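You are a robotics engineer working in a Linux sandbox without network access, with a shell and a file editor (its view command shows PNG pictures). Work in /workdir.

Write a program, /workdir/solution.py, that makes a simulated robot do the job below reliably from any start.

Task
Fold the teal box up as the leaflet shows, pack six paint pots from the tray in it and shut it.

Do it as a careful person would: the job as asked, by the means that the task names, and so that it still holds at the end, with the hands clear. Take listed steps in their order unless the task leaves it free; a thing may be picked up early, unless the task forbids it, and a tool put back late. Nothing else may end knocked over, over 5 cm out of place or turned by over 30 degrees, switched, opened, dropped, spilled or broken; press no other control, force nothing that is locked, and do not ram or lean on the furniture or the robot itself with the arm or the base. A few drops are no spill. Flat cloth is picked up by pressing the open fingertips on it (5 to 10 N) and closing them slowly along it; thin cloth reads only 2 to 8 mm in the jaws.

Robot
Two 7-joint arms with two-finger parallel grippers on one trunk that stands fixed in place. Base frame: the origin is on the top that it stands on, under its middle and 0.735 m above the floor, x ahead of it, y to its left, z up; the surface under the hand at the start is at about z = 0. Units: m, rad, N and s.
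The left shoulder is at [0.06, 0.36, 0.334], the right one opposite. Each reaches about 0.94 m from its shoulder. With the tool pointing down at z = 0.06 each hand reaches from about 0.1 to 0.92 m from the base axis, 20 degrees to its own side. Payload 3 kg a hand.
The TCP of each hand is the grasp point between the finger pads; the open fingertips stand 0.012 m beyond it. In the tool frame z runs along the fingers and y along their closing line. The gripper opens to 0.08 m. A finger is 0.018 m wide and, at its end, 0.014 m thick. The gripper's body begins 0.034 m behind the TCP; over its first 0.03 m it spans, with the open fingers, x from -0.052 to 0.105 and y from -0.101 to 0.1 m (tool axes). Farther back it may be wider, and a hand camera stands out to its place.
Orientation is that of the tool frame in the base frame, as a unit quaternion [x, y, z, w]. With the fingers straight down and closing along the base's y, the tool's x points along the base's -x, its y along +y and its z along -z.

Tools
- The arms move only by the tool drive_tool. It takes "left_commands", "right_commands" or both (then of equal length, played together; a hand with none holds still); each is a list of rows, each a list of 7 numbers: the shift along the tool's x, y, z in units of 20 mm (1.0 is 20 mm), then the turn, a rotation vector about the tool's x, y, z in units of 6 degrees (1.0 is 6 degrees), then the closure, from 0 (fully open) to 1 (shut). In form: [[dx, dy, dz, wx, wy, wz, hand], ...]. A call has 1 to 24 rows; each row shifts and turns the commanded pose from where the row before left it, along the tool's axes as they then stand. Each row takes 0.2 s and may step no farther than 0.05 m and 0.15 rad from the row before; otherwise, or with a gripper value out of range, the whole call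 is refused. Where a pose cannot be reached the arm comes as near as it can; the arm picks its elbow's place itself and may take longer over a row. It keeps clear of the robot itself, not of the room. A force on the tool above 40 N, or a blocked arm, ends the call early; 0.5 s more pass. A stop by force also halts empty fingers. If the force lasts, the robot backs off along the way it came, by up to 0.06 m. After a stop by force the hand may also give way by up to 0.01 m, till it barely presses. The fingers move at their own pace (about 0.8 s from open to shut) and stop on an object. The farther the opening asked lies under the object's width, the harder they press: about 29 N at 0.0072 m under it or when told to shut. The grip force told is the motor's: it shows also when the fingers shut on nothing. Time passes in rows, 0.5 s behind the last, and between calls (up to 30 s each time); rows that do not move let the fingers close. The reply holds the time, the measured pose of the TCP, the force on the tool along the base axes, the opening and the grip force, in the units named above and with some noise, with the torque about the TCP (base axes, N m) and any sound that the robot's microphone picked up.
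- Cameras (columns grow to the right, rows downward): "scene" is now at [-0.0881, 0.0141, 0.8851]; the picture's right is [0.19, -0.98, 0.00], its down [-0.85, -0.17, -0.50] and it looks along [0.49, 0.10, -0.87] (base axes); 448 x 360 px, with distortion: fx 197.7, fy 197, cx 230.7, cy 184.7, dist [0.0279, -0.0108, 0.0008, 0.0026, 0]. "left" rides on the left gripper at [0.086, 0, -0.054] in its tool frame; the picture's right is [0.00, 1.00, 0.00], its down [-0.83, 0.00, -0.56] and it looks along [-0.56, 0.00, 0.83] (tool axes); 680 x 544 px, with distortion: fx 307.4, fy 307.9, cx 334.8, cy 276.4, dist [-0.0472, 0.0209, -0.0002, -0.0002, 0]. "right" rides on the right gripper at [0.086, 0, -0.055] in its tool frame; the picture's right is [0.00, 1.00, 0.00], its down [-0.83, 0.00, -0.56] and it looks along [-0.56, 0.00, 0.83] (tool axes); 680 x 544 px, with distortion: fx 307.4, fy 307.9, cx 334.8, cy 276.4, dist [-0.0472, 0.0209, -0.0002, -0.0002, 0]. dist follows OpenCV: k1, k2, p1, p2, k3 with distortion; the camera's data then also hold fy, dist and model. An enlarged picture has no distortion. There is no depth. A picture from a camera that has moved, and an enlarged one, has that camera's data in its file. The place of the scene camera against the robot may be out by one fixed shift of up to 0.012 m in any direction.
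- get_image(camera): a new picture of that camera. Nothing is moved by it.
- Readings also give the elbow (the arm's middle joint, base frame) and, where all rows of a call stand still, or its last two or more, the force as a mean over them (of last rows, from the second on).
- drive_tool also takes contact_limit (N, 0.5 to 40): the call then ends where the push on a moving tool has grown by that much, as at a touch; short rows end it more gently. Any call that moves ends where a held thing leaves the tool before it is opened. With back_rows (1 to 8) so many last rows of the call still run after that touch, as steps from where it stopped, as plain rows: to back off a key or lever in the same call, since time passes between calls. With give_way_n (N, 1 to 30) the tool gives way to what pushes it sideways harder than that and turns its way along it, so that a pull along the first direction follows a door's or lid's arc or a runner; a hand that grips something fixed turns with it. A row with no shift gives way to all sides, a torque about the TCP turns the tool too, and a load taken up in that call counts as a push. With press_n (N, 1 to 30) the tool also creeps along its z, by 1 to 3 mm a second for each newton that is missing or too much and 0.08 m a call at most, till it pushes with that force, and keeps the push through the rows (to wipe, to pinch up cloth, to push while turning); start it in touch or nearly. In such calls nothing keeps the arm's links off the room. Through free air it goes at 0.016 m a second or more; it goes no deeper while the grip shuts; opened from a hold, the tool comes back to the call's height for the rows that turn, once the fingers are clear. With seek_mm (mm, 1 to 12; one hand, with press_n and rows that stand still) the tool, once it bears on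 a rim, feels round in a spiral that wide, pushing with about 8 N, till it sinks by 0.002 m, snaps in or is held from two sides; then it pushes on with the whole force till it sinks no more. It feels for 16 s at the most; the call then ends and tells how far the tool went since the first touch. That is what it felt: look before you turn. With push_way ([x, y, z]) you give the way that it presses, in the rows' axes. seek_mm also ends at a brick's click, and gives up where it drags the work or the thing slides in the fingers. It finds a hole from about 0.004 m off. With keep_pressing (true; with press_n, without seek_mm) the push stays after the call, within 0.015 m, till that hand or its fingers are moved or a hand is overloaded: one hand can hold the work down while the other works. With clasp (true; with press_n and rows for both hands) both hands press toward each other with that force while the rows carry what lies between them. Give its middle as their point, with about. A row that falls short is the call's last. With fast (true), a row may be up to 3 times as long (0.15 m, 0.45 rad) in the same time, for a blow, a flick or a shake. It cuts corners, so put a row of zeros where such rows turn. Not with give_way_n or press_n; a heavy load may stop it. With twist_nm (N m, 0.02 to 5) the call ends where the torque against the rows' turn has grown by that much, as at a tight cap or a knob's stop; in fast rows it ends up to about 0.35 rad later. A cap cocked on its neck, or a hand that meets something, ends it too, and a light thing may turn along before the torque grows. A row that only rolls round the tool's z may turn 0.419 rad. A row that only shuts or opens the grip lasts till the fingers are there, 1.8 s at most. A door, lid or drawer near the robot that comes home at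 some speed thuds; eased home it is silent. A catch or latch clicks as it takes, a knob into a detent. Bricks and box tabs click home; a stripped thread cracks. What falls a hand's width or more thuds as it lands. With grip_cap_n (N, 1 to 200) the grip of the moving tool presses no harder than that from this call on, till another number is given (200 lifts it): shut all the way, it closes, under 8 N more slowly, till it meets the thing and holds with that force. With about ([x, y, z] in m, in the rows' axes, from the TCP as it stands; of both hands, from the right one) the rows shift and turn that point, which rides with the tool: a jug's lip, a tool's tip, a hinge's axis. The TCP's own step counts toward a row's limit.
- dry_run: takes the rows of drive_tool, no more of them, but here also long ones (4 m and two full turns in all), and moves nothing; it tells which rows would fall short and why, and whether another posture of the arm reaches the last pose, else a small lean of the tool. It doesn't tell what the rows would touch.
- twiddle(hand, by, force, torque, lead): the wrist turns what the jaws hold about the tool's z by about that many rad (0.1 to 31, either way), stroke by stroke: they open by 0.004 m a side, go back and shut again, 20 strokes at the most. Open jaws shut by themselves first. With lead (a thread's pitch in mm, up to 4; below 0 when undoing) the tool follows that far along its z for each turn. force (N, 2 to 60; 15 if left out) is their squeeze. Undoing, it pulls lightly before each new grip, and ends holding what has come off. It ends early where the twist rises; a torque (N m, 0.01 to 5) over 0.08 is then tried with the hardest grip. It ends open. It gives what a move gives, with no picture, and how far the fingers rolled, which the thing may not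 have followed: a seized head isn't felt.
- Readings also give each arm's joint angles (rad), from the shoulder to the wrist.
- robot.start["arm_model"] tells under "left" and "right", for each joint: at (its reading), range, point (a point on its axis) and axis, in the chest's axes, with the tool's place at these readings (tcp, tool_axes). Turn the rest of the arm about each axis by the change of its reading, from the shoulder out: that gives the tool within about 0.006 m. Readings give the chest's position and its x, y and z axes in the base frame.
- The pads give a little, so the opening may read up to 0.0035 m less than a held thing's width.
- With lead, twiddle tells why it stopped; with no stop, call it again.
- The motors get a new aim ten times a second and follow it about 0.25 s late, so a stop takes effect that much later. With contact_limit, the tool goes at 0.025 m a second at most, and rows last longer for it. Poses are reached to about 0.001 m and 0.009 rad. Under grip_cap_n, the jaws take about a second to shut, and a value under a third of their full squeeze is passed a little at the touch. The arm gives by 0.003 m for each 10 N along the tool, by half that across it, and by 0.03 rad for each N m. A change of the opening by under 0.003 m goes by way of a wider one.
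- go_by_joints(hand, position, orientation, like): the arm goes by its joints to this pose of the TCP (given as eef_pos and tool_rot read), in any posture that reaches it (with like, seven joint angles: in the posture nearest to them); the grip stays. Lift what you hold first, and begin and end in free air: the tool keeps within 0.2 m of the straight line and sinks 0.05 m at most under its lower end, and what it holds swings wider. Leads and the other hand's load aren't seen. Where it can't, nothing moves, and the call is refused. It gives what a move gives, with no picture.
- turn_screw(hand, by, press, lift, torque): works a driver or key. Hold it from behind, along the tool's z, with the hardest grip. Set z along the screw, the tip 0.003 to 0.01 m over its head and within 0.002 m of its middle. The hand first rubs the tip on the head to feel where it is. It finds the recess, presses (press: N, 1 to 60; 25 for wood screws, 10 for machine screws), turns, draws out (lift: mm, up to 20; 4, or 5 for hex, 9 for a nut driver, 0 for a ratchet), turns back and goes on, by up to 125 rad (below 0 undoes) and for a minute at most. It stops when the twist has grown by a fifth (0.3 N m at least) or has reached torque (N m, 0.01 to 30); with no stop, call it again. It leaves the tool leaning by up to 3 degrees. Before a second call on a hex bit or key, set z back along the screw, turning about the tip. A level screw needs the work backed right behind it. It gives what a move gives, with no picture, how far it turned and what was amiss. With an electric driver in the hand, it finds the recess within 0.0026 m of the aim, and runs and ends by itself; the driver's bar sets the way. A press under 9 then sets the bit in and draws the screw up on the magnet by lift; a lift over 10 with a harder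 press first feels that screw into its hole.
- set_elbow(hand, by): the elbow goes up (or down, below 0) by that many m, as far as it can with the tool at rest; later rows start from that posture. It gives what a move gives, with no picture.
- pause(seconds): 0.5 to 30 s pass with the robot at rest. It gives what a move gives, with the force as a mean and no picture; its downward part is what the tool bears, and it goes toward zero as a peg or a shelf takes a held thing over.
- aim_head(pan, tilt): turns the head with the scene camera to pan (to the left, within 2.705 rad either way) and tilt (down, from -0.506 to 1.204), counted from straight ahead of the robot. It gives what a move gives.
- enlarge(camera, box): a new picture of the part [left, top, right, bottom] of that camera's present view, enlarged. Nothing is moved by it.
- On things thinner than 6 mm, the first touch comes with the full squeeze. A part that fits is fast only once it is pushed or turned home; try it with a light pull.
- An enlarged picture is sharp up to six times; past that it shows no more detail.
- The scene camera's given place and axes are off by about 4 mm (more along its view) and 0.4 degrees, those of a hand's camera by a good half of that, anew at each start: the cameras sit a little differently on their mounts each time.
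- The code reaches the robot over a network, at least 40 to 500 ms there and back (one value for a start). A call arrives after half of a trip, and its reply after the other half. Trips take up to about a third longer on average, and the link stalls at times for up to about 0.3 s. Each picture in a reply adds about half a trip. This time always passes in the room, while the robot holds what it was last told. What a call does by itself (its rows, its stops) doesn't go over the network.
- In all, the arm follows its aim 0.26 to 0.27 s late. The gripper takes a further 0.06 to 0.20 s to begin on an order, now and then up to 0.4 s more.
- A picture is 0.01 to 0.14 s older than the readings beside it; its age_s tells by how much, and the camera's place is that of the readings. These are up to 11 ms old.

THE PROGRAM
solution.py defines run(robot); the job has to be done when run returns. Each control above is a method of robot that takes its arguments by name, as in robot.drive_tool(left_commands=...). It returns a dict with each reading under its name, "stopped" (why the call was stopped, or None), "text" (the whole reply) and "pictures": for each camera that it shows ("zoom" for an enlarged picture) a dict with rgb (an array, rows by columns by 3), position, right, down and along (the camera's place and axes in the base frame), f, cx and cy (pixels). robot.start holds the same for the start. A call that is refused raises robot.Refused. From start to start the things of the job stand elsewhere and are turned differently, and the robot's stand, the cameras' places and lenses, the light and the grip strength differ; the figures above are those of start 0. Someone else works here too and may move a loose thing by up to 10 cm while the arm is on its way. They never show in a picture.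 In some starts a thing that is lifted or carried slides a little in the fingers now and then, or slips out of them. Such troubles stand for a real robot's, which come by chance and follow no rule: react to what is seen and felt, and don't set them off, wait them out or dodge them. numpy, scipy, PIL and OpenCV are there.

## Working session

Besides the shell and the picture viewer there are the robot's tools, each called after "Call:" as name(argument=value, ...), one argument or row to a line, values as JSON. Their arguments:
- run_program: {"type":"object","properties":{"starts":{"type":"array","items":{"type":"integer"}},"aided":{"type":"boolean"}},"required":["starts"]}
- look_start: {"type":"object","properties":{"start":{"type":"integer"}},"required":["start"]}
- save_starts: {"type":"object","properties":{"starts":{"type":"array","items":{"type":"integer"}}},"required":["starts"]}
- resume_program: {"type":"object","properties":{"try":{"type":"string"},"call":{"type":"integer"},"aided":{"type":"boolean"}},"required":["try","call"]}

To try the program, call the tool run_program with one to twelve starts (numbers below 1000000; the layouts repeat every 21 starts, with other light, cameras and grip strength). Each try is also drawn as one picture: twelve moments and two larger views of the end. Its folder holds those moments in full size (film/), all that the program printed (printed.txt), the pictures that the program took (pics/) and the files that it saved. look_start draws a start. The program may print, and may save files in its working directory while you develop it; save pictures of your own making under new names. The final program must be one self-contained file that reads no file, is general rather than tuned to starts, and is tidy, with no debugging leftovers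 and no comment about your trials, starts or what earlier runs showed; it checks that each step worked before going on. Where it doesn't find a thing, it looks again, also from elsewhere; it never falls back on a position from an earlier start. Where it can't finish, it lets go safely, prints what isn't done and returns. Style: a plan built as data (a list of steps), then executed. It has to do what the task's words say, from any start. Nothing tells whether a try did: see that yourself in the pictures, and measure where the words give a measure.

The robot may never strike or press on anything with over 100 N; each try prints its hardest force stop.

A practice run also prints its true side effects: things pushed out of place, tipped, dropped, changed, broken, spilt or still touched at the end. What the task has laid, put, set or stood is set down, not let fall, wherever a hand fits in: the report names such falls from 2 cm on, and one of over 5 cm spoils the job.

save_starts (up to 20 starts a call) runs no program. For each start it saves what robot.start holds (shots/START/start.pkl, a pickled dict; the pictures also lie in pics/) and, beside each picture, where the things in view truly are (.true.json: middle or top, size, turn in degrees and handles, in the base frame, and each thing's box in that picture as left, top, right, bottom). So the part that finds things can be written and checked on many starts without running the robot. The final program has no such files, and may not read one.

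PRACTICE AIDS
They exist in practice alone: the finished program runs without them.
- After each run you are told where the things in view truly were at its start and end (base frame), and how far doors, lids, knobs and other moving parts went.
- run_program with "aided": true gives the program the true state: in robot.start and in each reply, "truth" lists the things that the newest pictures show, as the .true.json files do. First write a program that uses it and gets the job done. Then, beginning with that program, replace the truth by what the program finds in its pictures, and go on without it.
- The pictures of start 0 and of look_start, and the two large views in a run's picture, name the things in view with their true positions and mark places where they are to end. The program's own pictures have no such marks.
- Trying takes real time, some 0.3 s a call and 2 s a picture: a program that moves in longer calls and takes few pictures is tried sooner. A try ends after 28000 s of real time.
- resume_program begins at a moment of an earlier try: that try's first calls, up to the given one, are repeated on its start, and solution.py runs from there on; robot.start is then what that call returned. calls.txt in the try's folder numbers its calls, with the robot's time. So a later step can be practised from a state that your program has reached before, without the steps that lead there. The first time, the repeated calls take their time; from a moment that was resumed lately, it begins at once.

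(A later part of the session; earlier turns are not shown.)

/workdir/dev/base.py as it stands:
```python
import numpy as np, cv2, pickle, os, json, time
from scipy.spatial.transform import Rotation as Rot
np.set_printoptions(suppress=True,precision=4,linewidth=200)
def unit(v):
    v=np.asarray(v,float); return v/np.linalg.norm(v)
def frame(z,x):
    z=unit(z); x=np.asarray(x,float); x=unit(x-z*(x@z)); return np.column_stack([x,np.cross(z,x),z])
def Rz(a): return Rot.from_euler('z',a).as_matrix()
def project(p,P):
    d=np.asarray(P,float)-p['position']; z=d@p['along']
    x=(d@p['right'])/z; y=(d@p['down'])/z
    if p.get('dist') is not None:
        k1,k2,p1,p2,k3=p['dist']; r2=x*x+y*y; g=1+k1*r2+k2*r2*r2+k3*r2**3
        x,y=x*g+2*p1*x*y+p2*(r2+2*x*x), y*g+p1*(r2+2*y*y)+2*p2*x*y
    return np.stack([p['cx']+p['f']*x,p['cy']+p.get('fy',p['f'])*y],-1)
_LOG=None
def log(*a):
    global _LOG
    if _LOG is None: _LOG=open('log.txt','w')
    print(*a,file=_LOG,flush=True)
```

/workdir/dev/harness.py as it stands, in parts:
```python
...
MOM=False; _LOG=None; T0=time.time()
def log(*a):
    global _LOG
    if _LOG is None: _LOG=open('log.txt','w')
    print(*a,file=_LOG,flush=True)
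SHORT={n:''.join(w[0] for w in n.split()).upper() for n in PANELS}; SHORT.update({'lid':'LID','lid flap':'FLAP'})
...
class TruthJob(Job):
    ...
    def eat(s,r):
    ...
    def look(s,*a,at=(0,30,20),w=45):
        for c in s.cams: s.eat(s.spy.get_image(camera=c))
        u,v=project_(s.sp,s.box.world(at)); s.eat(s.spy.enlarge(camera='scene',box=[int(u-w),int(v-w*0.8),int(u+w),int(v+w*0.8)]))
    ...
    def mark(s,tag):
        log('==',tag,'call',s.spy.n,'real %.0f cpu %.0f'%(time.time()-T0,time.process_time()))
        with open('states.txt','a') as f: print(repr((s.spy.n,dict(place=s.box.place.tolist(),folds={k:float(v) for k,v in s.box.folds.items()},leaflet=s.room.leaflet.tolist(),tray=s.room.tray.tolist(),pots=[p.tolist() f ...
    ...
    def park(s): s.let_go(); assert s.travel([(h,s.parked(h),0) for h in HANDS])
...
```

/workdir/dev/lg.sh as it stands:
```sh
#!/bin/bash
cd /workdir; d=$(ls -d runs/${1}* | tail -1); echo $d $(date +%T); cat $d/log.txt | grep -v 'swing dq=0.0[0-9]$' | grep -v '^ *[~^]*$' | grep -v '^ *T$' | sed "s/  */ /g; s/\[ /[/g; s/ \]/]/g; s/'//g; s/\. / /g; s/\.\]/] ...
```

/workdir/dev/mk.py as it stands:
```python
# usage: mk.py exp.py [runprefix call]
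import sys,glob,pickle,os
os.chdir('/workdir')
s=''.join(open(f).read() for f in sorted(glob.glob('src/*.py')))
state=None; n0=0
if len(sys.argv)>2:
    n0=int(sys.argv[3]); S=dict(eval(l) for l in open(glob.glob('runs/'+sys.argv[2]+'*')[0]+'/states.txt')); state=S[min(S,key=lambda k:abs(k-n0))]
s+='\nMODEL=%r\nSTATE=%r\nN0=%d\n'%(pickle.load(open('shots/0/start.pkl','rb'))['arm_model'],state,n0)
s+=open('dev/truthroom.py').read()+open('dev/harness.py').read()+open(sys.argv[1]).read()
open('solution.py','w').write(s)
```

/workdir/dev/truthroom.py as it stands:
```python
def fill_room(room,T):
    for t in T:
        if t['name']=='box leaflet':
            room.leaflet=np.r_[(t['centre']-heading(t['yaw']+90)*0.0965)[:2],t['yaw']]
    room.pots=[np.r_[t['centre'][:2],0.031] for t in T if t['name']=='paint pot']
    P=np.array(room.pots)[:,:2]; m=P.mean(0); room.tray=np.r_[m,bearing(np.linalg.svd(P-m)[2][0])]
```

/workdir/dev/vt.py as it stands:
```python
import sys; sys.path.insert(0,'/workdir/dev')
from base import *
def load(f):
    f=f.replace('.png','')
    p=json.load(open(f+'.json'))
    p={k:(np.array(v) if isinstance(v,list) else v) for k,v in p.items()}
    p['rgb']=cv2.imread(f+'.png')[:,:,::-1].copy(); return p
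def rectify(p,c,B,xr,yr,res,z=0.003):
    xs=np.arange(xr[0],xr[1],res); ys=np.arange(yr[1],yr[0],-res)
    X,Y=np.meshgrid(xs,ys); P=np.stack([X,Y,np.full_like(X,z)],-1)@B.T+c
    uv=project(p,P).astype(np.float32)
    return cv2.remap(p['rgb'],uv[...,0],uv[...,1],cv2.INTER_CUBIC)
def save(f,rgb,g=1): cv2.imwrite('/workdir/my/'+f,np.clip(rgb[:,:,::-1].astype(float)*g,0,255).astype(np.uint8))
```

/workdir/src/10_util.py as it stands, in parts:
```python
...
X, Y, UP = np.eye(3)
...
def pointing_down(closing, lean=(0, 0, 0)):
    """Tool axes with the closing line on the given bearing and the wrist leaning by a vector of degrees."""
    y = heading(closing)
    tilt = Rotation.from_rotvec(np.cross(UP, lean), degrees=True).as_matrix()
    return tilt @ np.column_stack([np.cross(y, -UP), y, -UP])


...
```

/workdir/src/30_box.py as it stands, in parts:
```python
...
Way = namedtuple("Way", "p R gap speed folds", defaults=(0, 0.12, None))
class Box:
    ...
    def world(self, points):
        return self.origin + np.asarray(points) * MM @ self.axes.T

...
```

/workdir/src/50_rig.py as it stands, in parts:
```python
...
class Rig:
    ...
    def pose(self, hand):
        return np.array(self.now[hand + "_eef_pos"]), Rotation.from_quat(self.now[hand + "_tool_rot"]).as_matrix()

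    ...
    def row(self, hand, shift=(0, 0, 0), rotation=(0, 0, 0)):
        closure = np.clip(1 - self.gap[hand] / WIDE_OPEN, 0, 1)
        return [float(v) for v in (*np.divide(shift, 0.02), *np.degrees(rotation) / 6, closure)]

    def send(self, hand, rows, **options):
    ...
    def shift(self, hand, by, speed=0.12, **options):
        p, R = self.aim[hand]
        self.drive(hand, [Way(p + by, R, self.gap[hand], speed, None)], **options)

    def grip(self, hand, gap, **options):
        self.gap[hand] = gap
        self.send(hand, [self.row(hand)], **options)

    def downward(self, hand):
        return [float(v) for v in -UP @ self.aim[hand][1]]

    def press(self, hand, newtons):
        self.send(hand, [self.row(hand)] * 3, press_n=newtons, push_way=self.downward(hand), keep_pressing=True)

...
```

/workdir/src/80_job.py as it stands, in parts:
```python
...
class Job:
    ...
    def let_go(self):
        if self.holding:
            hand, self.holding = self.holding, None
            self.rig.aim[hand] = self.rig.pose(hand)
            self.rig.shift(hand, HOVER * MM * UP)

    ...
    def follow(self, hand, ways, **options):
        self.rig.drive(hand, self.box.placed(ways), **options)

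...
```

```bash
cd /workdir; cat > dev/t10.py <<'E'
import sys,glob; sys.path.insert(0,'dev')
from vt import *
ims=[]
c=[]
for f in sorted(glob.glob('runs/00[1-4]*/pics/*.json')):
    if 'true' in f: continue
    i=int(f.split('start')[1].split('/')[0])
    t=[t for t in json.load(open(f'shots/{i}/pics/000_scene.true.json'))['things'] if t['name']=='teal box']
    if not t: continue
    t=t[0]; p=load(f[:-5]); B=Rz(np.radians(t['yaw'])); o=np.array([*t['centre'][:2],0])
    P=o+B@[0,-0.12,0]; uv=project(p,P); z=(P-p['position'])@p['along']
    if z>0 and 0<uv[0]<p['rgb'].shape[1] and 0<uv[1]<p['rgb'].shape[0]: c.append((z/p['f'],f,p,o,B))
c.sort(key=lambda a:a[0])
for s,f,p,o,B in c[:4]:
    print(s,f); im=rectify(p,o,B,(-0.1,0.1),(-0.2,-0.05),0.0003); ims.append((255*(im/255.)**0.6).astype(np.uint8))
while len(ims)<4: ims.append(ims[0])
save('a.jpg',np.vstack([np.hstack(ims[:2]),np.hstack(ims[2:])]))
E
python3 dev/t10.py
```

```text
0.0007794965520400299 runs/004_start2/pics/006_left.json
0.0007808820352087639 runs/004_start2/pics/003_left.json
0.0016372999167919373 runs/003_start0/pics/011_zoom.json
0.0038782510985276636 runs/003_start0/pics/003_scene.json
```

View /workdir/my/a.jpg

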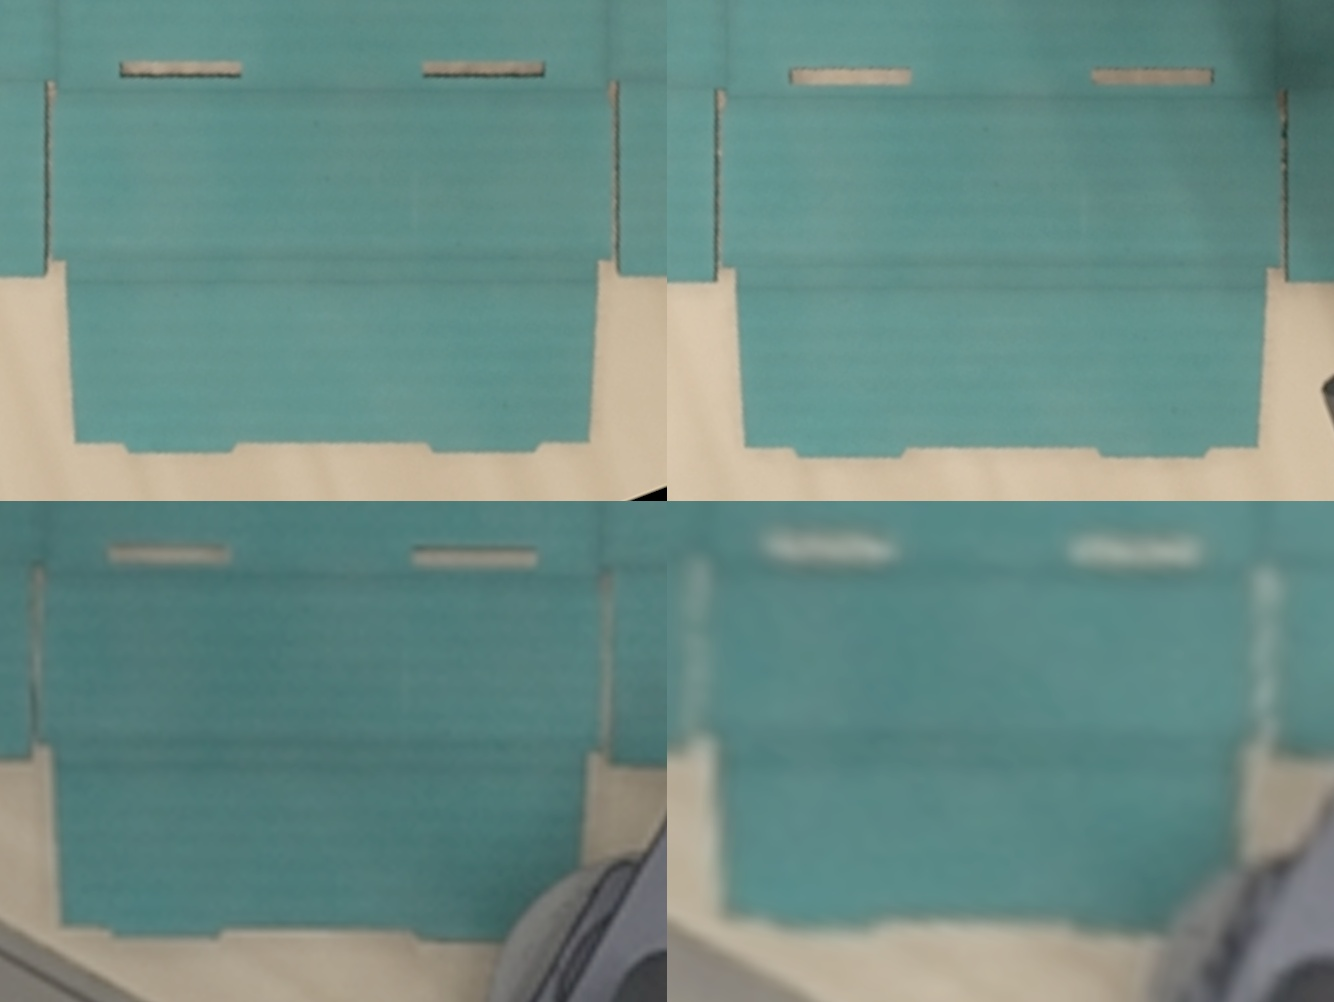

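```bash
cd /workdir; cat > dev/x.py <<'E'
def main(j):
    global MOM; MOM=True
    r=j.rig; h='right'
    def L(): j.eat(j.spy.get_image(camera='right'))
    r.check_aim=lambda h:None
    t=r.take; r.take=lambda reply,may_stop=False:t(reply,True)
    r.gap[h]=7; r.send(h,[r.row(h)]*3); L(); log(r.now['text'][-300:])
    r.gap[h]=14; r.send(h,[r.row(h)]*10,press_n=28,keep_pressing=True); L()
    r.shift(h,-0.004*UP,0.005); L()
    r.grip(h,14); r.shift(h,0.025*UP,0.01); L()
    r.grip(h,24); L()
E
python3 dev/mk.py dev/x.py 038 236
```

```text
(no output)
```

Call:
resume_program(
  try="040_start11",
  call=236,
  aided=true,
)

```text
start 11: the program ran to its end; ended at 471 s after 12 calls; force stops 1, the hardest at 40 N; side effects: paint box inner is still touched; paint box right back ear is still touched; paint box left back ear is still touched; picture: runs/041_start11/film.png
truly, at the start (base frame, m): teal box middle [0.196, 0.149, 0.002], turned -61.0 degrees; paint pot middle [0.165, -0.119, 0.018], turned -57.0 degrees; teal box inside top [0.197, 0.15, 0.003], turned -61.0 degrees; paint pot middle [0.257, -0.151, 0.018], turned -55.0 degrees; paint pot middle [0.101, -0.149, 0.018], turned -85.0 degrees; paint pot middle [0.13, -0.21, 0.018], turned -71.0 degrees; paint pot middle [0.193, -0.181, 0.018], turned -83.0 degrees; paint pot middle [0.228, -0.09, 0.018], turned -69.0 degrees; folded blue t-shirt middle [0.326, -0.467, 0.031], turned -89.0 degrees; folded green t-shirt middle [0.328, -0.463, 0.01], turned -91.0 degrees; box leaflet middle [0.641, 0.166, 0.133], turned -101.0 degrees; teal box right lid wing middle [0.421, 0.161, 0.002], turned to 0.0 degrees (shut 90.0, open 0.0); teal box right back ear middle [0.338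, 0.103, 0.002], turned to 0.0 degrees (shut 90.0, open 0.0)
truly, at the end (base frame, m): teal box middle [0.355, 0.201, 0.004], turned -2.0 degrees; paint pot middle [0.165, -0.119, 0.018], turned -57.0 degrees; teal box inside top [0.355, 0.202, 0.006], turned -2.0 degrees; paint pot middle [0.257, -0.151, 0.018], turned -55.0 degrees; paint pot middle [0.101, -0.149, 0.018], turned -85.0 degrees; paint pot middle [0.13, -0.21, 0.018], turned -71.0 degrees; paint pot middle [0.193, -0.181, 0.018], turned -83.0 degrees; paint pot middle [0.228, -0.09, 0.018], turned -69.0 degrees; teal box front wall middle [0.352, 0.125, 0.033], turned to 89.0 degrees (shut 90.0, open 0.0); teal box inner wall middle [0.353, 0.137, 0.038], turned to 107.8 degrees (shut 90.0, open 0.0); teal box wall top middle [0.353, 0.128, 0.06], turned to 56.8 degrees (shut 90.0, open 0.0); teal box right front ear middle [0.408, 0.126, 0.034], turned to 89.5 degrees (shut 90.0, open 0.0); teal box back wall middle [0.359, 0.303, 0.002], turned to 2.2 degrees (shut 90.0, open 0.0); teal box left front ear middle [0.297, 0.13, 0.034], turned to 89.5 degrees (shut 90.0, open 0.0); teal box left back ear middle [0.301, 0.284, 0.028], turned to 75.9 degrees (shut 90.0, open 0.0); teal box right back ear middle [0.415, 0.279, 0.028], turned to 76.8 degrees (shut 90.0, open 0.0)
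truly, parts that move: teal box right lid wing turns from 90 (shut) to 0 (open) degrees: 0 at the start, 0 to 0 on the way, 0 at the end; teal box right back ear turns from 90 (shut) to 0 (open) degrees: 0 at the start, 0 to 77.6 on the way, 76.8 at the end; teal box inner wall turns from 90 (shut) to 0 (open) degrees: 129.9 at the start, 100.8 to 129.9 on the way, 107.8 at the end; teal box front wall turns from 90 (shut) to 0 (open) degrees: 90.6 at the start, 89 to 90.6 on the way, 89 at the end; teal box wall top turns from 90 (shut) to 0 (open) degrees: 37.7 at the start, 37.7 to 71.1 on the way, 56.8 at the end; teal box back wall turns from 90 (shut) to 0 (open) degrees: 0.2 at the start, 0 to 3.2 on the way, 2.2 at the end; teal box right front ear turns from 90 (shut) to 0 (open) degrees: 90.1 at the start, 89.5 to 90.1 on the way, 89.5 at the end; teal box left front ear turns from 90 (shut) to 0 (open) degrees: 90.1 at the start, 89.5 to 90.1 on the way, 89.5 at the end
```

```bash
cd /workdir; dev/lg.sh
```

```text
runs/041_start11 19:42:20
238 t460 r [7.2 -65.5 22] F [-0.5 -3.7 2.1] M [-0.04 -0.11 -0.14] o9.3 h5
 T @[0.355 0.204 -2] FW=90 IW=111 WT=70 RFE=90 LFE=90 LBE=77 RBE=78
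 -2.187]
right_elbow: [0.1745, -0.1353, 0.5442]
right joints allow a turn about the tools z of: [4.712, -2.269]
chest position: [-0.0001, -0.0001, 0.334]
chest axes: [[1.0, 0.0, 0.0001], [0.0, 1.0, 0.0001], [-0.0001, -0.0001, 1.0]]
head pan, tilt: [0.229, 1.227]
stops so far: 1, the hardest at 40 N
240 t463 r [1.9 -71.8 21.5] F [-5.2 -8.1 23.5] M [0.02 0.06 0.04] o14.5 h4
 T @[0.355 0.203 -2] IW=106
242 t465 r [2 -70.6 21.5] F [-6 -10.1 33.9] M [-0.01 0.19 -0.04] o15.0 h5
 T @[0.355 0.203 -2]
244 t466 r [2.1 -70.5 21.5] F [-5.9 -10.7 35.2] M [-0.01 0.1 0.06] o15.0 h5
245 t469 r [2.1 -72.4 30.9] F [-0.4 -0.6 -1.4] M [0.02 0.01 -0.01] o14.3 h4
 T @[0.355 0.201 -2] tilt3 IW=110 WT=63 BW=3
247 t470 r [2 -70.1 30.8] F [-0.1 0.9 -0.2] M [0.04 0.01 -0.01] o24.6 h4
 T @[0.355 0.201 -2] tilt2 IW=108 WT=57
```

```bash
cd /workdir; cat > dev/x.py <<'E'
def main(j):
    global MOM; MOM=True
    r=j.rig; h='right'
    def L(): j.eat(j.spy.get_image(camera='right')); log('   tilt',np.round(np.degrees((j.box.axes.T@r.pose(h)[1])[:2,2]),1))
    r.check_aim=lambda h:None
    t=r.take; r.take=lambda reply,may_stop=False:t(reply,True)
    R0=pointing_down(-90); log(R0[:,0])
    r.aim[h]=j.box.world((0,-72.5,28.3)),j.box.axes@R0
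    R=pointing_down(-90,14*Y)
    j.follow(h,[Way(np.array([0,-67.5,61])+34*R[:,2],R,21,0.005)],rest=1); L()
    for g in (20,17,28,22,18,24):
        r.gap[h]=g; r.send(h,[r.row(h)]*10,press_n=27,push_way=r.downward(h),keep_pressing=True); L()
    r.grip(h,30); r.shift(h,0.025*UP,0.01); L()
E
python3 dev/mk.py dev/x.py 038 220
```

```text
(no output)
```

Call:
resume_program(
  try="038_start11",
  call=220,
  aided=true,
)

```text
start 11: the program ran to its end; ended at 462 s after 18 calls; force stops 0; side effects: paint box inner is still touched; paint box right back ear is still touched; paint box left back ear is still touched; picture: runs/042_start11/film.png
truly, at the start (base frame, m): teal box middle [0.196, 0.149, 0.002], turned -61.0 degrees; paint pot middle [0.165, -0.119, 0.018], turned -57.0 degrees; teal box inside top [0.197, 0.15, 0.003], turned -61.0 degrees; paint pot middle [0.257, -0.151, 0.018], turned -55.0 degrees; paint pot middle [0.101, -0.149, 0.018], turned -85.0 degrees; paint pot middle [0.13, -0.21, 0.018], turned -71.0 degrees; paint pot middle [0.193, -0.181, 0.018], turned -83.0 degrees; paint pot middle [0.228, -0.09, 0.018], turned -69.0 degrees; folded blue t-shirt middle [0.326, -0.467, 0.031], turned -89.0 degrees; folded green t-shirt middle [0.328, -0.463, 0.01], turned -91.0 degrees; box leaflet middle [0.641, 0.166, 0.133], turned -101.0 degrees; teal box right lid wing middle [0.421, 0.161, 0.002], turned to 0.0 degrees (shut 90.0, open 0.0); teal box right back ear middle [0.338, 0.103, 0.002], turned to 0.0 degrees (shut 90.0, open 0.0)
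truly, at the end (base frame, m): teal box middle [0.354, 0.195, 0.006], turned -3.0 degrees; paint pot middle [0.165, -0.119, 0.018], turned -57.0 degrees; teal box inside top [0.354, 0.197, 0.008], turned -3.0 degrees; paint pot middle [0.257, -0.151, 0.018], turned -55.0 degrees; paint pot middle [0.101, -0.149, 0.018], turned -85.0 degrees; paint pot middle [0.13, -0.21, 0.018], turned -71.0 degrees; paint pot middle [0.193, -0.181, 0.018], turned -83.0 degrees; paint pot middle [0.228, -0.09, 0.018], turned -69.0 degrees; teal box front wall middle [0.35, 0.12, 0.037], turned to 89.4 degrees (shut 90.0, open 0.0); teal box inner wall middle [0.351, 0.132, 0.041], turned to 114.2 degrees (shut 90.0, open 0.0); teal box wall top middle [0.35, 0.124, 0.064], turned to 51.7 degrees (shut 90.0, open 0.0); teal box back wall middle [0.36, 0.297, 0.002], turned to 3.7 degrees (shut 90.0, open 0.0); teal box right front ear middle [0.404, 0.121, 0.036], turned to 89.6 degrees (shut 90.0, open 0.0); teal box left front ear middle [0.296, 0.126, 0.036], turned to 89.6 degrees (shut 90.0, open 0.0); teal box left back ear middle [0.302, 0.281, 0.026], turned to 72.0 degrees (shut 90.0, open 0.0); teal box right back ear middle [0.415, 0.276, 0.026], turned to 71.5 degrees (shut 90.0, open 0.0)
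truly, parts that move: teal box right lid wing turns from 90 (shut) to 0 (open) degrees: 0 at the start, 0 to 0 on the way, 0 at the end; teal box right back ear turns from 90 (shut) to 0 (open) degrees: 0 at the start, 0 to 75.7 on the way, 71.5 at the end; teal box inner wall turns from 90 (shut) to 0 (open) degrees: 129.9 at the start, 101.7 to 130 on the way, 114.2 at the end; teal box front wall turns from 90 (shut) to 0 (open) degrees: 90.6 at the start, 88.9 to 90.7 on the way, 89.4 at the end; teal box wall top turns from 90 (shut) to 0 (open) degrees: 37.7 at the start, 37.7 to 64.7 on the way, 51.7 at the end; teal box back wall turns from 90 (shut) to 0 (open) degrees: 0.2 at the start, 0.2 to 3.7 on the way, 3.7 at the end; teal box right front ear turns from 90 (shut) to 0 (open) degrees: 90.1 at the start, 89.6 to 90.2 on the way, 89.6 at the end; teal box left front ear turns from 90 (shut) to 0 (open) degrees: 90.1 at the start, 89.6 to 90.2 on the way, 89.6 at the end
```

```bash
cd /workdir; dev/lg.sh
```

```text
runs/042_start11 19:46:28
[1 0 0]
222 t439 r [-0.8 -73.6 29.6] F [0.2 4.6 2.9] M [0.1 0 -0.05] o21.4 h12
 T @[0.355 0.198 -3] IW=130 FW=91 WT=38 RFE=90 LFE=90 LBE=72 RBE=73
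 tilt [0.4 -13.4]
224 t442 r [1 -69 21.9] F [-3.2 -2.7 22.5] M [-0.05 0.21 -0.05] o21.0 h12
 T @[0.355 0.198 -3] IW=127 WT=42
 tilt [0 -13.3]
226 t445 r [1.2 -69.7 21.9] F [-3.3 -4.6 27.2] M [-0.41 0.24 -0.24] o19.6 h12
 T @[0.355 0.198 -3] WT=43
 tilt [0 -14.2]
228 t448 r [1.4 -68.1 21.6] F [-3.4 -3.4 26.4] M [-0.08 0.26 0.01] o27.7 h12
 T @[0.355 0.198 -3] IW=113 WT=52
 tilt [0.1 -13.4]
230 t451 r [1.5 -68.3 21.3] F [-1.8 -0.5 27.3] M [-0.25 0.25 -0.1] o22.8 h12
 T @[0.355 0.198 -3] WT=54
 tilt [0 -13.9]
232 t454 r [1.7 -69.7 21.3] F [-2.9 -4.3 27.6] M [-0.56 0.31 -0.23] o20.3 h12
 T @[0.355 0.198 -3] IW=119 WT=53
 tilt [-0.2 -14.4]
234 t457 r [1.8 -68.4 20.6] F [-2 -1.5 26.5] M [-0.09 0.22 -0.07] o23.6 h12
 T @[0.355 0.198 -3] IW=104 FW=89 WT=64
 tilt [0.1 -13.4]
236 t458 r [2.1 -69.7 20.5] F [-2.6 -3.2 27.7] M [-0.07 0.2 -0.04] o28.6 h12
237 t462 r [1.1 -71.9 33.3] F [-0.9 1 -1] M [-0.01 -0.05 -0.02] o30.1 h11
 T @[0.354 0.195 -3] tilt4 IW=114 WT=52 BW=4
 tilt [0.1 -13.6]
```

```bash
cd /workdir; cat > dev/x.py <<'E'
def main(j):
    global MOM; MOM=True
    r=j.rig; h='right'
    def L(): j.eat(j.spy.get_image(camera='right')); log('   tilt',np.round(np.degrees((j.box.axes.T@r.pose(h)[1])[:2,2]),1),{SHORT[k]:j.box.folds[k] for k in('front wall','wall top','inner wall')})
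    r.check_aim=lambda h:None
    t=r.take; r.take=lambda reply,may_stop=False:t(reply,True)
    def P(g,n=30,k=10): r.gap[h]=g; r.send(h,[r.row(h)]*k,press_n=n,keep_pressing=True)
    P(10,30,12)
    r.gap['left']=45; r.press('left',12)
    P(17); P(11); P(36); L()
    for i in range(3):
        r.send(h,[r.row(h,rotation=np.radians((-0.5,0,0)))]*9,press_n=30,keep_pressing=True,about=[0,0,-0.034]); L()
    r.shift(h,np.array([0,0.002,-0.003]),0.005); L()
    j.spy.enlarge(camera='right',box=[280,80,520,272])
    for g in (26,21,17): P(g,27); L()
E
python3 dev/mk.py dev/x.py 038 220
```

```text
(no output)
```

Call:
resume_program(
  try="038_start11",
  call=220,
  aided=true,
)

```text
start 11: the program ran to its end; ended at 470 s after 22 calls; force stops 1, the hardest at 41 N; side effects: paint box is still touched; paint box front is still touched; paint box inner is still touched; paint box right back ear is still touched; paint box left back ear is still touched; paint box roll is still touched; picture: runs/043_start11/film.png
truly, at the start (base frame, m): teal box middle [0.196, 0.149, 0.002], turned -61.0 degrees; paint pot middle [0.165, -0.119, 0.018], turned -57.0 degrees; teal box inside top [0.197, 0.15, 0.003], turned -61.0 degrees; paint pot middle [0.257, -0.151, 0.018], turned -55.0 degrees; paint pot middle [0.101, -0.149, 0.018], turned -85.0 degrees; paint pot middle [0.13, -0.21, 0.018], turned -71.0 degrees; paint pot middle [0.193, -0.181, 0.018], turned -83.0 degrees; paint pot middle [0.228, -0.09, 0.018], turned -69.0 degrees; folded blue t-shirt middle [0.326, -0.467, 0.031], turned -89.0 degrees; folded green t-shirt middle [0.328, -0.463, 0.01], turned -91.0 degrees; box leaflet middle [0.641, 0.166, 0.133], turned -101.0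 degrees; teal box right lid wing middle [0.421, 0.161, 0.002], turned to 0.0 degrees (shut 90.0, open 0.0); teal box right back ear middle [0.338, 0.103, 0.002], turned to 0.0 degrees (shut 90.0, open 0.0)
truly, at the end (base frame, m): teal box middle [0.357, 0.194, 0.006], turned -2.0 degrees; paint pot middle [0.165, -0.119, 0.018], turned -57.0 degrees; teal box inside top [0.357, 0.196, 0.008], turned -2.0 degrees; paint pot middle [0.257, -0.151, 0.018], turned -55.0 degrees; paint pot middle [0.101, -0.149, 0.018], turned -85.0 degrees; paint pot middle [0.13, -0.21, 0.018], turned -71.0 degrees; paint pot middle [0.193, -0.181, 0.018], turned -83.0 degrees; paint pot middle [0.228, -0.09, 0.018], turned -69.0 degrees; teal box front wall middle [0.355, 0.116, 0.027], turned to 90.1 degrees (shut 90.0, open 0.0); teal box inner wall middle [0.355, 0.124, 0.032], turned to 118.4 degrees (shut 90.0, open 0.0); teal box wall top middle [0.355, 0.117, 0.054], turned to 54.6 degrees (shut 90.0, open 0.0); teal box back wall middle [0.36, 0.296, 0.011], turned to -2.2 degrees (shut 90.0, open 0.0); teal box right front ear middle [0.41, 0.117, 0.028], turned to 89.7 degrees (shut 90.0, open 0.0); teal box left front ear middle [0.299, 0.121, 0.028], turned to 89.7 degrees (shut 90.0, open 0.0); teal box left back ear middle [0.302, 0.274, 0.038], turned to 76.1 degrees (shut 90.0, open 0.0); teal box right back ear middle [0.417, 0.27, 0.038], turned to 76.3 degrees (shut 90.0, open 0.0)
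truly, parts that move: teal box right lid wing turns from 90 (shut) to 0 (open) degrees: 0 at the start, 0 to 0 on the way, 0 at the end; teal box right back ear turns from 90 (shut) to 0 (open) degrees: 0 at the start, 0 to 76.3 on the way, 76.3 at the end; teal box inner wall turns from 90 (shut) to 0 (open) degrees: 129.9 at the start, 97.7 to 129.9 on the way, 118.4 at the end; teal box front wall turns from 90 (shut) to 0 (open) degrees: 90.6 at the start, 86.9 to 90.6 on the way, 90.1 at the end; teal box wall top turns from 90 (shut) to 0 (open) degrees: 37.7 at the start, 37.7 to 71.6 on the way, 54.6 at the end; teal box back wall turns from 90 (shut) to 0 (open) degrees: 0.2 at the start, -2.2 to 0.2 on the way, -2.2 at the end; teal box right front ear turns from 90 (shut) to 0 (open) degrees: 90.1 at the start, 89.4 to 90.1 on the way, 89.7 at the end; teal box left front ear turns from 90 (shut) to 0 (open) degrees: 90.1 at the start, 89.4 to 90.1 on the way, 89.7 at the end
```

```bash
cd /workdir; dev/lg.sh
```

```text
runs/043_start11 19:53:26
222 t440 r [1.5 -72.4 23.3] F [-4.2 -11.3 27.8] M [-0.26 -0.08 -0.15] o11.6 h12
223 t441 l [0.6 91.1 53.9] F [0.1 4 13.2] M [-0.02 0.02 -0.04] o43.1 h30
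224 t444 r [1.6 -70.2 21.5] F [-2.1 -5.6 29.4] M [0.17 0.29 0.07] o16.7 h13
225 t447 r [1.7 -71.5 21.4] F [-2 -7.6 30] M [-0.05 0.95 0] o14.1 h12
226 t450 r [1.7 -70.2 21.7] F [-0.2 -7.1 29.9] M [0.23 0.38 0.04] o35.9 h13
 T @[0.355 0.202 -2] FW=90 IW=103 WT=70 RFE=90 LFE=90 LBE=74 RBE=75
 tilt [-0.1 1] {FW: 90.5, WT: 70.2, IW: 103.0}
228 t453 r [2 -72.7 21.7] F [-0.4 -6.3 31.1] M [0.28 0.35 0.11] o35.9 h13
 T @[0.355 0.202 -2]
 tilt [-0.2 -3.2] {FW: 90.5, WT: 70.5, IW: 102.4}
230 t456 r [1.7 -75.2 21.7] F [-1.9 -8.2 31.1] M [0.44 0.32 0.14] o35.9 h12
 T @[0.355 0.202 -2]
 tilt [-0.4 -7.8] {FW: 90.6, WT: 70.7, IW: 101.9}
232 t458 r [1.9 -77.5 22.2] F [-0.1 -6.6 31.9] M [0.53 0.42 0.05] o35.9 h12
 T @[0.355 0.202 -2] IW=102
 tilt [-0.3 -11.9] {FW: 90.5, WT: 70.5, IW: 101.8}
234 t460 r [1.1 -77.2 21.2] F [-0.4 0.5 -0.4] M [-0.02 0.02 -0.02] o36.0 h-1 stopped in row 4 (right hand): the force on the tool passed its limit at 41 N (the readings are from after the stop); the commanded pose is now the measured one
 T @[0.355 0.188 -2] IW=98 FW=87 WT=51 RBE=71 LBE=70
 tilt [-0.6 -11.5] {FW: 86.9, WT: 51.1, IW: 97.7}
237 t463 r [1.6 -63.4 21.1] F [-5.4 -5 28.9] M [-0.48 0.15 -0.08] o27.6 h1
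 T @[0.355 0.191 -2] IW=108 FW=89 RBE=73 LBE=73
 tilt [-0.4 -12.2] {FW: 89.0, WT: 51.9, IW: 108.5}
239 t466 r [2.6 -67.8 21.4] F [-4.9 -10.2 29.7] M [-0.47 0.12 -0.09] o23.8 h-0
 T @[0.356 0.192 -2] tilt2 IW=115 WT=52 LBE=75 RBE=75
 tilt [-0.4 -12.5] {FW: 89.6, WT: 52.4, IW: 114.7}
241 t470 r [2.6 -69.4 21.5] F [-3.7 -10.7 30.2] M [-0.42 -0.12 0.03] o19.1 h0
 T @[0.357 0.194 -2] tilt4 IW=118 WT=54 BW=-2
 tilt [-0.5 -12.3] {FW: 90.1, WT: 54.5, IW: 118.5}
```

```bash
cd /workdir; cat > dev/x.py <<'E'
def main(j):
    global MOM; MOM=True
    r=j.rig; h='right'
    def L(): j.eat(j.spy.get_image(camera='right')); log('   tilt',np.round(np.degrees((j.box.axes.T@r.pose(h)[1])[:2,2]),1),[j.box.folds[k] for k in('front wall','wall top','inner wall')])
    r.check_aim=lambda h:None
    t=r.take; r.take=lambda reply,may_stop=False:t(reply,True)
    def P(g,n=30,k=10): r.gap[h]=g; r.send(h,[r.row(h)]*k,press_n=n,keep_pressing=True)
    P(10,30,12)
    r.gap['left']=45; r.press('left',12)
    P(17); P(11); P(16); P(11,26); L()
    for i in range(4):
        r.send(h,[r.row(h,rotation=np.radians((-0.1,0,0)))]*15,press_n=26,keep_pressing=True,about=[0,0,-0.034]); L()
    for g in (10,9,8,7): P(g,26); L()
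    P(20,26); L()
E
python3 dev/mk.py dev/x.py 038 220
```

```text
(no output)
```

Call:
resume_program(
  try="038_start11",
  call=220,
  aided=true,
)

```text
start 11: the program ran to its end; ended at 484 s after 26 calls; force stops 0; side effects: paint box right back ear is still touched; paint box left back ear is still touched; paint box roll is still touched; picture: runs/044_start11/film.png
truly, at the start (base frame, m): teal box middle [0.196, 0.149, 0.002], turned -61.0 degrees; paint pot middle [0.165, -0.119, 0.018], turned -57.0 degrees; teal box inside top [0.197, 0.15, 0.003], turned -61.0 degrees; paint pot middle [0.257, -0.151, 0.018], turned -55.0 degrees; paint pot middle [0.101, -0.149, 0.018], turned -85.0 degrees; paint pot middle [0.13, -0.21, 0.018], turned -71.0 degrees; paint pot middle [0.193, -0.181, 0.018], turned -83.0 degrees; paint pot middle [0.228, -0.09, 0.018], turned -69.0 degrees; folded blue t-shirt middle [0.326, -0.467, 0.031], turned -89.0 degrees; folded green t-shirt middle [0.328, -0.463, 0.01], turned -91.0 degrees; box leaflet middle [0.641, 0.166, 0.133], turned -101.0 degrees; teal box right lid wing middle [0.421, 0.161, 0.002], turned to 0.0 degrees (shut 90.0, open 0.0); teal box right back ear middle [0.338, 0.103, 0.002], turned to 0.0 degrees (shut 90.0, open 0.0)
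truly, at the end (base frame, m): teal box middle [0.355, 0.202, 0.001], turned -2.0 degrees; paint pot middle [0.165, -0.119, 0.018], turned -57.0 degrees; teal box inside top [0.355, 0.203, 0.003], turned -2.0 degrees; paint pot middle [0.257, -0.151, 0.018], turned -55.0 degrees; paint pot middle [0.101, -0.149, 0.018], turned -85.0 degrees; paint pot middle [0.13, -0.21, 0.018], turned -71.0 degrees; paint pot middle [0.193, -0.181, 0.018], turned -83.0 degrees; paint pot middle [0.228, -0.09, 0.018], turned -69.0 degrees; teal box inner wall middle [0.353, 0.132, 0.027], turned to 87.6 degrees (shut 90.0, open 0.0); teal box front wall middle [0.352, 0.125, 0.027], turned to 90.5 degrees (shut 90.0, open 0.0); teal box wall top middle [0.352, 0.129, 0.052], turned to 92.8 degrees (shut 90.0, open 0.0); teal box right front ear middle [0.407, 0.126, 0.027], turned to 90.0 degrees (shut 90.0, open 0.0); teal box back wall middle [0.359, 0.304, 0.002], turned to 0.2 degrees (shut 90.0, open 0.0); teal box left front ear middle [0.298, 0.131, 0.026], turned to 90.0 degrees (shut 90.0, open 0.0); teal box left back ear middle [0.303, 0.284, 0.026], turned to 75.4 degrees (shut 90.0, open 0.0); teal box right back ear middle [0.414, 0.28, 0.026], turned to 76.1 degrees (shut 90.0, open 0.0)
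truly, parts that move: teal box right lid wing turns from 90 (shut) to 0 (open) degrees: 0 at the start, 0 to 0 on the way, 0 at the end; teal box right back ear turns from 90 (shut) to 0 (open) degrees: 0 at the start, 0 to 76.1 on the way, 76.1 at the end; teal box inner wall turns from 90 (shut) to 0 (open) degrees: 129.9 at the start, 87.6 to 129.9 on the way, 87.6 at the end; teal box front wall turns from 90 (shut) to 0 (open) degrees: 90.6 at the start, 90.1 to 90.6 on the way, 90.5 at the end; teal box wall top turns from 90 (shut) to 0 (open) degrees: 37.7 at the start, 37.7 to 92.8 on the way, 92.8 at the end; teal box back wall turns from 90 (shut) to 0 (open) degrees: 0.2 at the start, 0.2 to 0.2 on the way, 0.2 at the end; teal box right front ear turns from 90 (shut) to 0 (open) degrees: 90.1 at the start, 89.7 to 91 on the way, 90 at the end; teal box left front ear turns from 90 (shut) to 0 (open) degrees: 90.1 at the start, 89.7 to 91.1 on the way, 90 at the end
```

```bash
cd /workdir; dev/lg.sh | grep -v ' T @'
```

```text
runs/044_start11 19:58:15
222 t440 r [1.4 -72.4 22.9] F [-4.1 -11.3 27.5] M [-0.18 0.06 -0.18] o11.3 h12
223 t441 l [0.6 90.7 54] F [-0.4 3.8 13] M [0.05 -0.02 0] o42.7 h30
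224 t444 r [1.5 -70.5 21.5] F [-2.2 -8.1 29.3] M [0.33 0.3 0.07] o16.9 h12
225 t447 r [1.6 -70.8 21.6] F [-2.1 -7.9 30.1] M [0.01 -0.34 -0.2] o14.1 h13
226 t450 r [1.7 -70.6 21.6] F [-2.2 -7.9 30] M [0.3 0.3 0.07] o16.4 h12
227 t453 r [1.7 -71.1 21.6] F [-0.9 -5.9 26] M [0.01 -0.27 -0.23] o13.8 h13
 tilt [-0.4 0.5] [90.5, 69.7, 103.7]
229 t457 r [1.8 -71.4 21.6] F [-1.4 -7.6 26] M [0.32 -0.2 -0.14] o13.1 h12
 tilt [-0.5 -0.2] [90.5, 69.1, 105.4]
231 t461 r [1.9 -71.8 21.8] F [-1.2 -4 23.2] M [0.64 -0.05 -0.04] o12.3 h13
 tilt [-0.3 -1.2] [90.5, 68.7, 106.6]
233 t465 r [1.9 -72 21.8] F [0.4 -1.4 23.9] M [0.68 0.59 0.2] o12.5 h12
 tilt [-0.3 -2.6] [90.5, 68.8, 107.4]
235 t469 r [2 -72.3 21.8] F [0 -4.1 26.9] M [0.63 0.55 0.17] o12.1 h12
 tilt [-0.3 -4.1] [90.5, 68.9, 108.2]
237 t472 r [2.4 -72.5 21.9] F [-0.3 -2.9 26.1] M [0.41 0.09 -0.06] o11.9 h12
 tilt [-0.3 -4.5] [90.5, 68.9, 108.7]
239 t475 r [2.4 -72.9 21.9] F [-0.3 -1.8 26.2] M [0.14 -0.09 -0.19] o11.3 h12
 tilt [-0.1 -5] [90.5, 68.6, 109.9]
241 t478 r [2.4 -73.5 21.7] F [-0.1 -3 26.3] M [-0.06 0.43 -0.17] o10.1 h12
 tilt [-0.3 -5.2] [90.1, 70.7, 109.4]
243 t481 r [2.5 -73.4 21.6] F [-0.2 -3.2 26.2] M [0.13 0.78 -0.01] o10.1 h12
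 tilt [-0.1 -5.4] [90.4, 71.4, 108.7]
245 t484 r [2.3 -72.5 19.2] F [0.5 -0.5 25] M [0.09 0.24 -0.09] o20.3 h12 heard: click, click
 tilt [-0.1 -5.2] [90.5, 92.8, 87.7]
```

```bash
cd /workdir; cat > dev/x.py <<'E'
def main(j):
    global MOM; MOM=True
    r=j.rig; h='right'
    def L(): j.eat(j.spy.get_image(camera='right')); log('   tilt',np.round(np.degrees((j.box.axes.T@r.pose(h)[1])[:2,2]),1),[j.box.folds[k] for k in('front wall','wall top','inner wall')])
    r.check_aim=lambda h:None
    t=r.take; r.take=lambda reply,may_stop=False:t(reply,True)
    def P(g,n=30,k=8): r.gap[h]=g; r.send(h,[r.row(h)]*k,press_n=n,keep_pressing=True)
    for g in (10,8,7,8,6,7):
        P(g,26); L(); P(17,26); L()
        if r.now.get('heard'): log(repr(r.now['heard'])); break
    r.grip(h,36); r.aim[h]=r.pose(h); r.shift(h,0.085*UP); L()
    j.holding='left'; j.let_go(); j.cams=('left','right'); j.look(); j.mark('latched'); j.park(); j.look(); j.mark('parked')
E
python3 dev/mk.py dev/x.py 038 220
```

```text
(no output)
```

Call:
resume_program(
  try="038_start11",
  call=220,
  aided=true,
)

```text
start 11: the program ran to its end; ended at 485 s after 38 calls; force stops 0; side effects: none; picture: runs/045_start11/film.png
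truly, at the start (base frame, m): teal box middle [0.196, 0.149, 0.002], turned -61.0 degrees; paint pot middle [0.165, -0.119, 0.018], turned -57.0 degrees; teal box inside top [0.197, 0.15, 0.003], turned -61.0 degrees; paint pot middle [0.257, -0.151, 0.018], turned -55.0 degrees; paint pot middle [0.101, -0.149, 0.018], turned -85.0 degrees; paint pot middle [0.13, -0.21, 0.018], turned -71.0 degrees; paint pot middle [0.193, -0.181, 0.018], turned -83.0 degrees; paint pot middle [0.228, -0.09, 0.018], turned -69.0 degrees; folded blue t-shirt middle [0.326, -0.467, 0.031], turned -89.0 degrees; folded green t-shirt middle [0.328, -0.463, 0.01], turned -91.0 degrees; box leaflet middle [0.641, 0.166, 0.133], turned -101.0 degrees; teal box right lid wing middle [0.421, 0.161, 0.002], turned to 0.0 degrees (shut 90.0, open 0.0); teal box right back ear middle [0.338, 0.103, 0.002], turned to 0.0 degrees (shut 90.0, open 0.0)
truly, at the end (base frame, m): teal box middle [0.355, 0.2, 0.002], turned -2.0 degrees; paint pot middle [0.165, -0.119, 0.018], turned -57.0 degrees; teal box inside top [0.355, 0.202, 0.003], turned -2.0 degrees; paint pot middle [0.257, -0.151, 0.018], turned -55.0 degrees; paint pot middle [0.101, -0.149, 0.018], turned -85.0 degrees; paint pot middle [0.13, -0.21, 0.018], turned -71.0 degrees; paint pot middle [0.193, -0.181, 0.018], turned -83.0 degrees; paint pot middle [0.228, -0.09, 0.018], turned -69.0 degrees; folded blue t-shirt middle [0.326, -0.467, 0.031], turned -89.0 degrees; folded green t-shirt middle [0.328, -0.463, 0.01], turned -91.0 degrees; teal box lid flap middle [0.367, 0.491, 0.002], turned to 0.2 degrees (shut 90.0, open 0.0); teal box lid middle [0.363, 0.399, 0.002], turned to 0.0 degrees (shut 90.0, open 0.0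); teal box right lid wing middle [0.462, 0.398, 0.002], turned to 0.2 degrees (shut 90.0, open 0.0); teal box right back ear middle [0.42, 0.278, 0.031], turned to 74.9 degrees (shut 90.0, open 0.0); teal box left lid wing middle [0.264, 0.406, 0.002], turned to 0.1 degrees (shut 90.0, open 0.0); teal box left back ear middle [0.297, 0.283, 0.031], turned to 74.8 degrees (shut 90.0, open 0.0)
truly, parts that move: teal box right lid wing turns from 90 (shut) to 0 (open) degrees: 0 at the start, 0 to 0.2 on the way, 0.2 at the end; teal box right back ear turns from 90 (shut) to 0 (open) degrees: 0 at the start, 0 to 77.7 on the way, 74.9 at the end; teal box inner wall turns from 90 (shut) to 0 (open) degrees: 129.9 at the start, 70.1 to 129.9 on the way, 70.1 at the end; teal box front wall turns from 90 (shut) to 0 (open) degrees: 90.6 at the start, 49.7 to 90.6 on the way, 49.7 at the end; teal box wall top turns from 90 (shut) to 0 (open) degrees: 37.7 at the start, 37.7 to 69.9 on the way, 38.8 at the end; teal box back wall turns from 90 (shut) to 0 (open) degrees: 0.2 at the start, 0.2 to 1.8 on the way, 1.7 at the end; teal box right front ear turns from 90 (shut) to 0 (open) degrees: 90.1 at the start, 79.1 to 90.1 on the way, 79.1 at the end; teal box left front ear turns from 90 (shut) to 0 (open) degrees: 90.1 at the start, 79.1 to 90.1 on the way, 79.1 at the end
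```

```bash
cd /workdir; dev/lg.sh
```

```text
runs/045_start11 20:03:24
222 t440 r [1.4 -72.4 22.1] F [-2.3 -8.3 21.7] M [-0.18 0.03 -0.15] o11.9 h12
 T @[0.355 0.202 -2] FW=90 IW=109 WT=67 RFE=90 LFE=90 LBE=75 RBE=76
 tilt [0.1 0.1] [89.8, 66.9, 109.3]
224 t442 r [1.4 -71.2 21.9] F [-2 -7.4 25.3] M [0.29 0.27 0.09] o17.2 h12
 T @[0.355 0.202 -2] IW=102 WT=70
 tilt [-0.1 1.1] [90.1, 69.6, 101.9]
226 t445 r [1.4 -72.4 21.6] F [-1.5 -7.8 26.1] M [-0.24 -0.19 -0.19] o11.9 h12
 T @[0.355 0.202 -2] IW=106
 tilt [-0.3 0.3] [89.6, 69.9, 106.2]
228 t448 r [1.5 -71.6 21.8] F [-1.5 -9.1 26] M [0.29 0.28 0.11] o16.4 h12
 T @[0.355 0.202 -2]
 tilt [-0.2 1] [89.9, 69.9, 106.4]
230 t451 r [1.9 -72.7 21.7] F [-0.7 -10.6 26] M [-0.22 0.04 -0.21] o10.5 h12
 T @[0.355 0.202 -2] IW=108
 tilt [-0.3 0.1] [89.8, 69.8, 108.0]
232 t453 r [1.8 -71.9 21.5] F [-1.2 -9.5 26.2] M [0.36 0.32 0.05] o16.7 h12
 T @[0.355 0.202 -2]
 tilt [-0.2 1.1] [89.9, 69.8, 108.0]
234 t456 r [1.8 -72.7 21.7] F [-0.6 -10.5 25.8] M [0.06 0.47 0] o10.4 h12
 T @[0.355 0.202 -2]
 tilt [-0.4 0.6] [89.8, 69.8, 108.2]
236 t459 r [1.9 -72.3 21.5] F [-2 -9.7 26.1] M [0.34 0.25 0.12] o17.5 h12
 T @[0.355 0.202 -2] LBE=76
 tilt [-0.4 1.3] [89.9, 69.8, 108.2]
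238 t462 r [2 -72.8 21.6] F [-0.8 -10.2 26.1] M [0.07 0.36 0.04] o10.2 h12
 T @[0.355 0.202 -2] RBE=77
 tilt [-0.2 0.5] [89.8, 69.6, 108.7]
240 t465 r [2 -72.2 21.6] F [-1.7 -9.7 25.8] M [0.38 0.26 0.05] o16.8 h12
 T @[0.355 0.202 -2]
 tilt [-0.1 1] [89.9, 69.6, 108.7]
242 t467 r [2.2 -72.7 21.6] F [-0.9 -10.8 25.9] M [0.08 0.17 -0.02] o10.0 h12
 T @[0.355 0.203 -2]
 tilt [-0.2 0.7] [89.9, 69.5, 108.9]
244 t470 r [2.3 -73.1 21.5] F [-1 -9.3 25.7] M [0.35 0.34 0.11] o17.0 h12
 T @[0.355 0.203 -2]
 tilt [-0.3 1.3] [89.9, 69.6, 108.8]
246 t472 r [2.4 -73.1 21.6] F [-1.7 -10.3 27.3] M [0.38 0.3 0.13] o35.9 h12
247 t473 r [-0.1 -73 95.6] F [-0.2 -0.2 0] M [-0 0.02 0.01] o35.9 h11
 T @[0.355 0.2 -2] tilt2 IW=73 BW=2 WT=40 FW=50
 tilt [0.3 0.1] [50.5, 40.0, 72.6]
249 t475 l [-0.3 91.1 134] F [-0 0.1 -0.5] M [-0.04 0.02 -0.03] o41.5 h0
 T @[0.355 0.2 -2] IW=70 WT=39 LFE=79 RFE=79 LBE=75 RBE=75 LS=80
 T @[0.355 0.2 -2]
 T @[0.355 0.2 -2]
== latched call 252 real 85 cpu 1
 T @[0.355 0.2 -2]
 T @[0.355 0.2 -2]
 T @[0.355 0.2 -2]
== parked call 258 real 96 cpu 1
```

```bash
cd /workdir; cat > dev/x.py <<'E'
def main(j):
    r=j.rig; h='right'
    def L(): j.eat(j.spy.get_image(camera='right')); log('   ',r.now[h+'_grip_force'],[j.box.folds[k] for k in('front wall','wall top','inner wall')])
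    r.check_aim=lambda h:None
    t=r.take; r.take=lambda reply,may_stop=False:t(reply,True)
    def P(gs,n=26):
        rows=[]
        for g in gs: r.gap[h]=g; rows.append(r.row(h))
        r.send(h,rows,press_n=n,keep_pressing=True)
    P([10]*7+[17]*6); L()
    for g in (4,2,0):
        P(list(np.linspace(13,g,16))+[g]*3,25); L(); P([17]*6,27); L()
        if r.now.get('heard'): log(repr(r.now['heard'])); break
    r.grip(h,36); r.aim[h]=r.pose(h); r.shift(h,0.085*UP); L()
    j.holding='left'; j.let_go(); j.cams=('left','right'); j.look(); j.mark('latched')
E
python3 dev/mk.py dev/x.py 038 220
```

```text
(no output)
```

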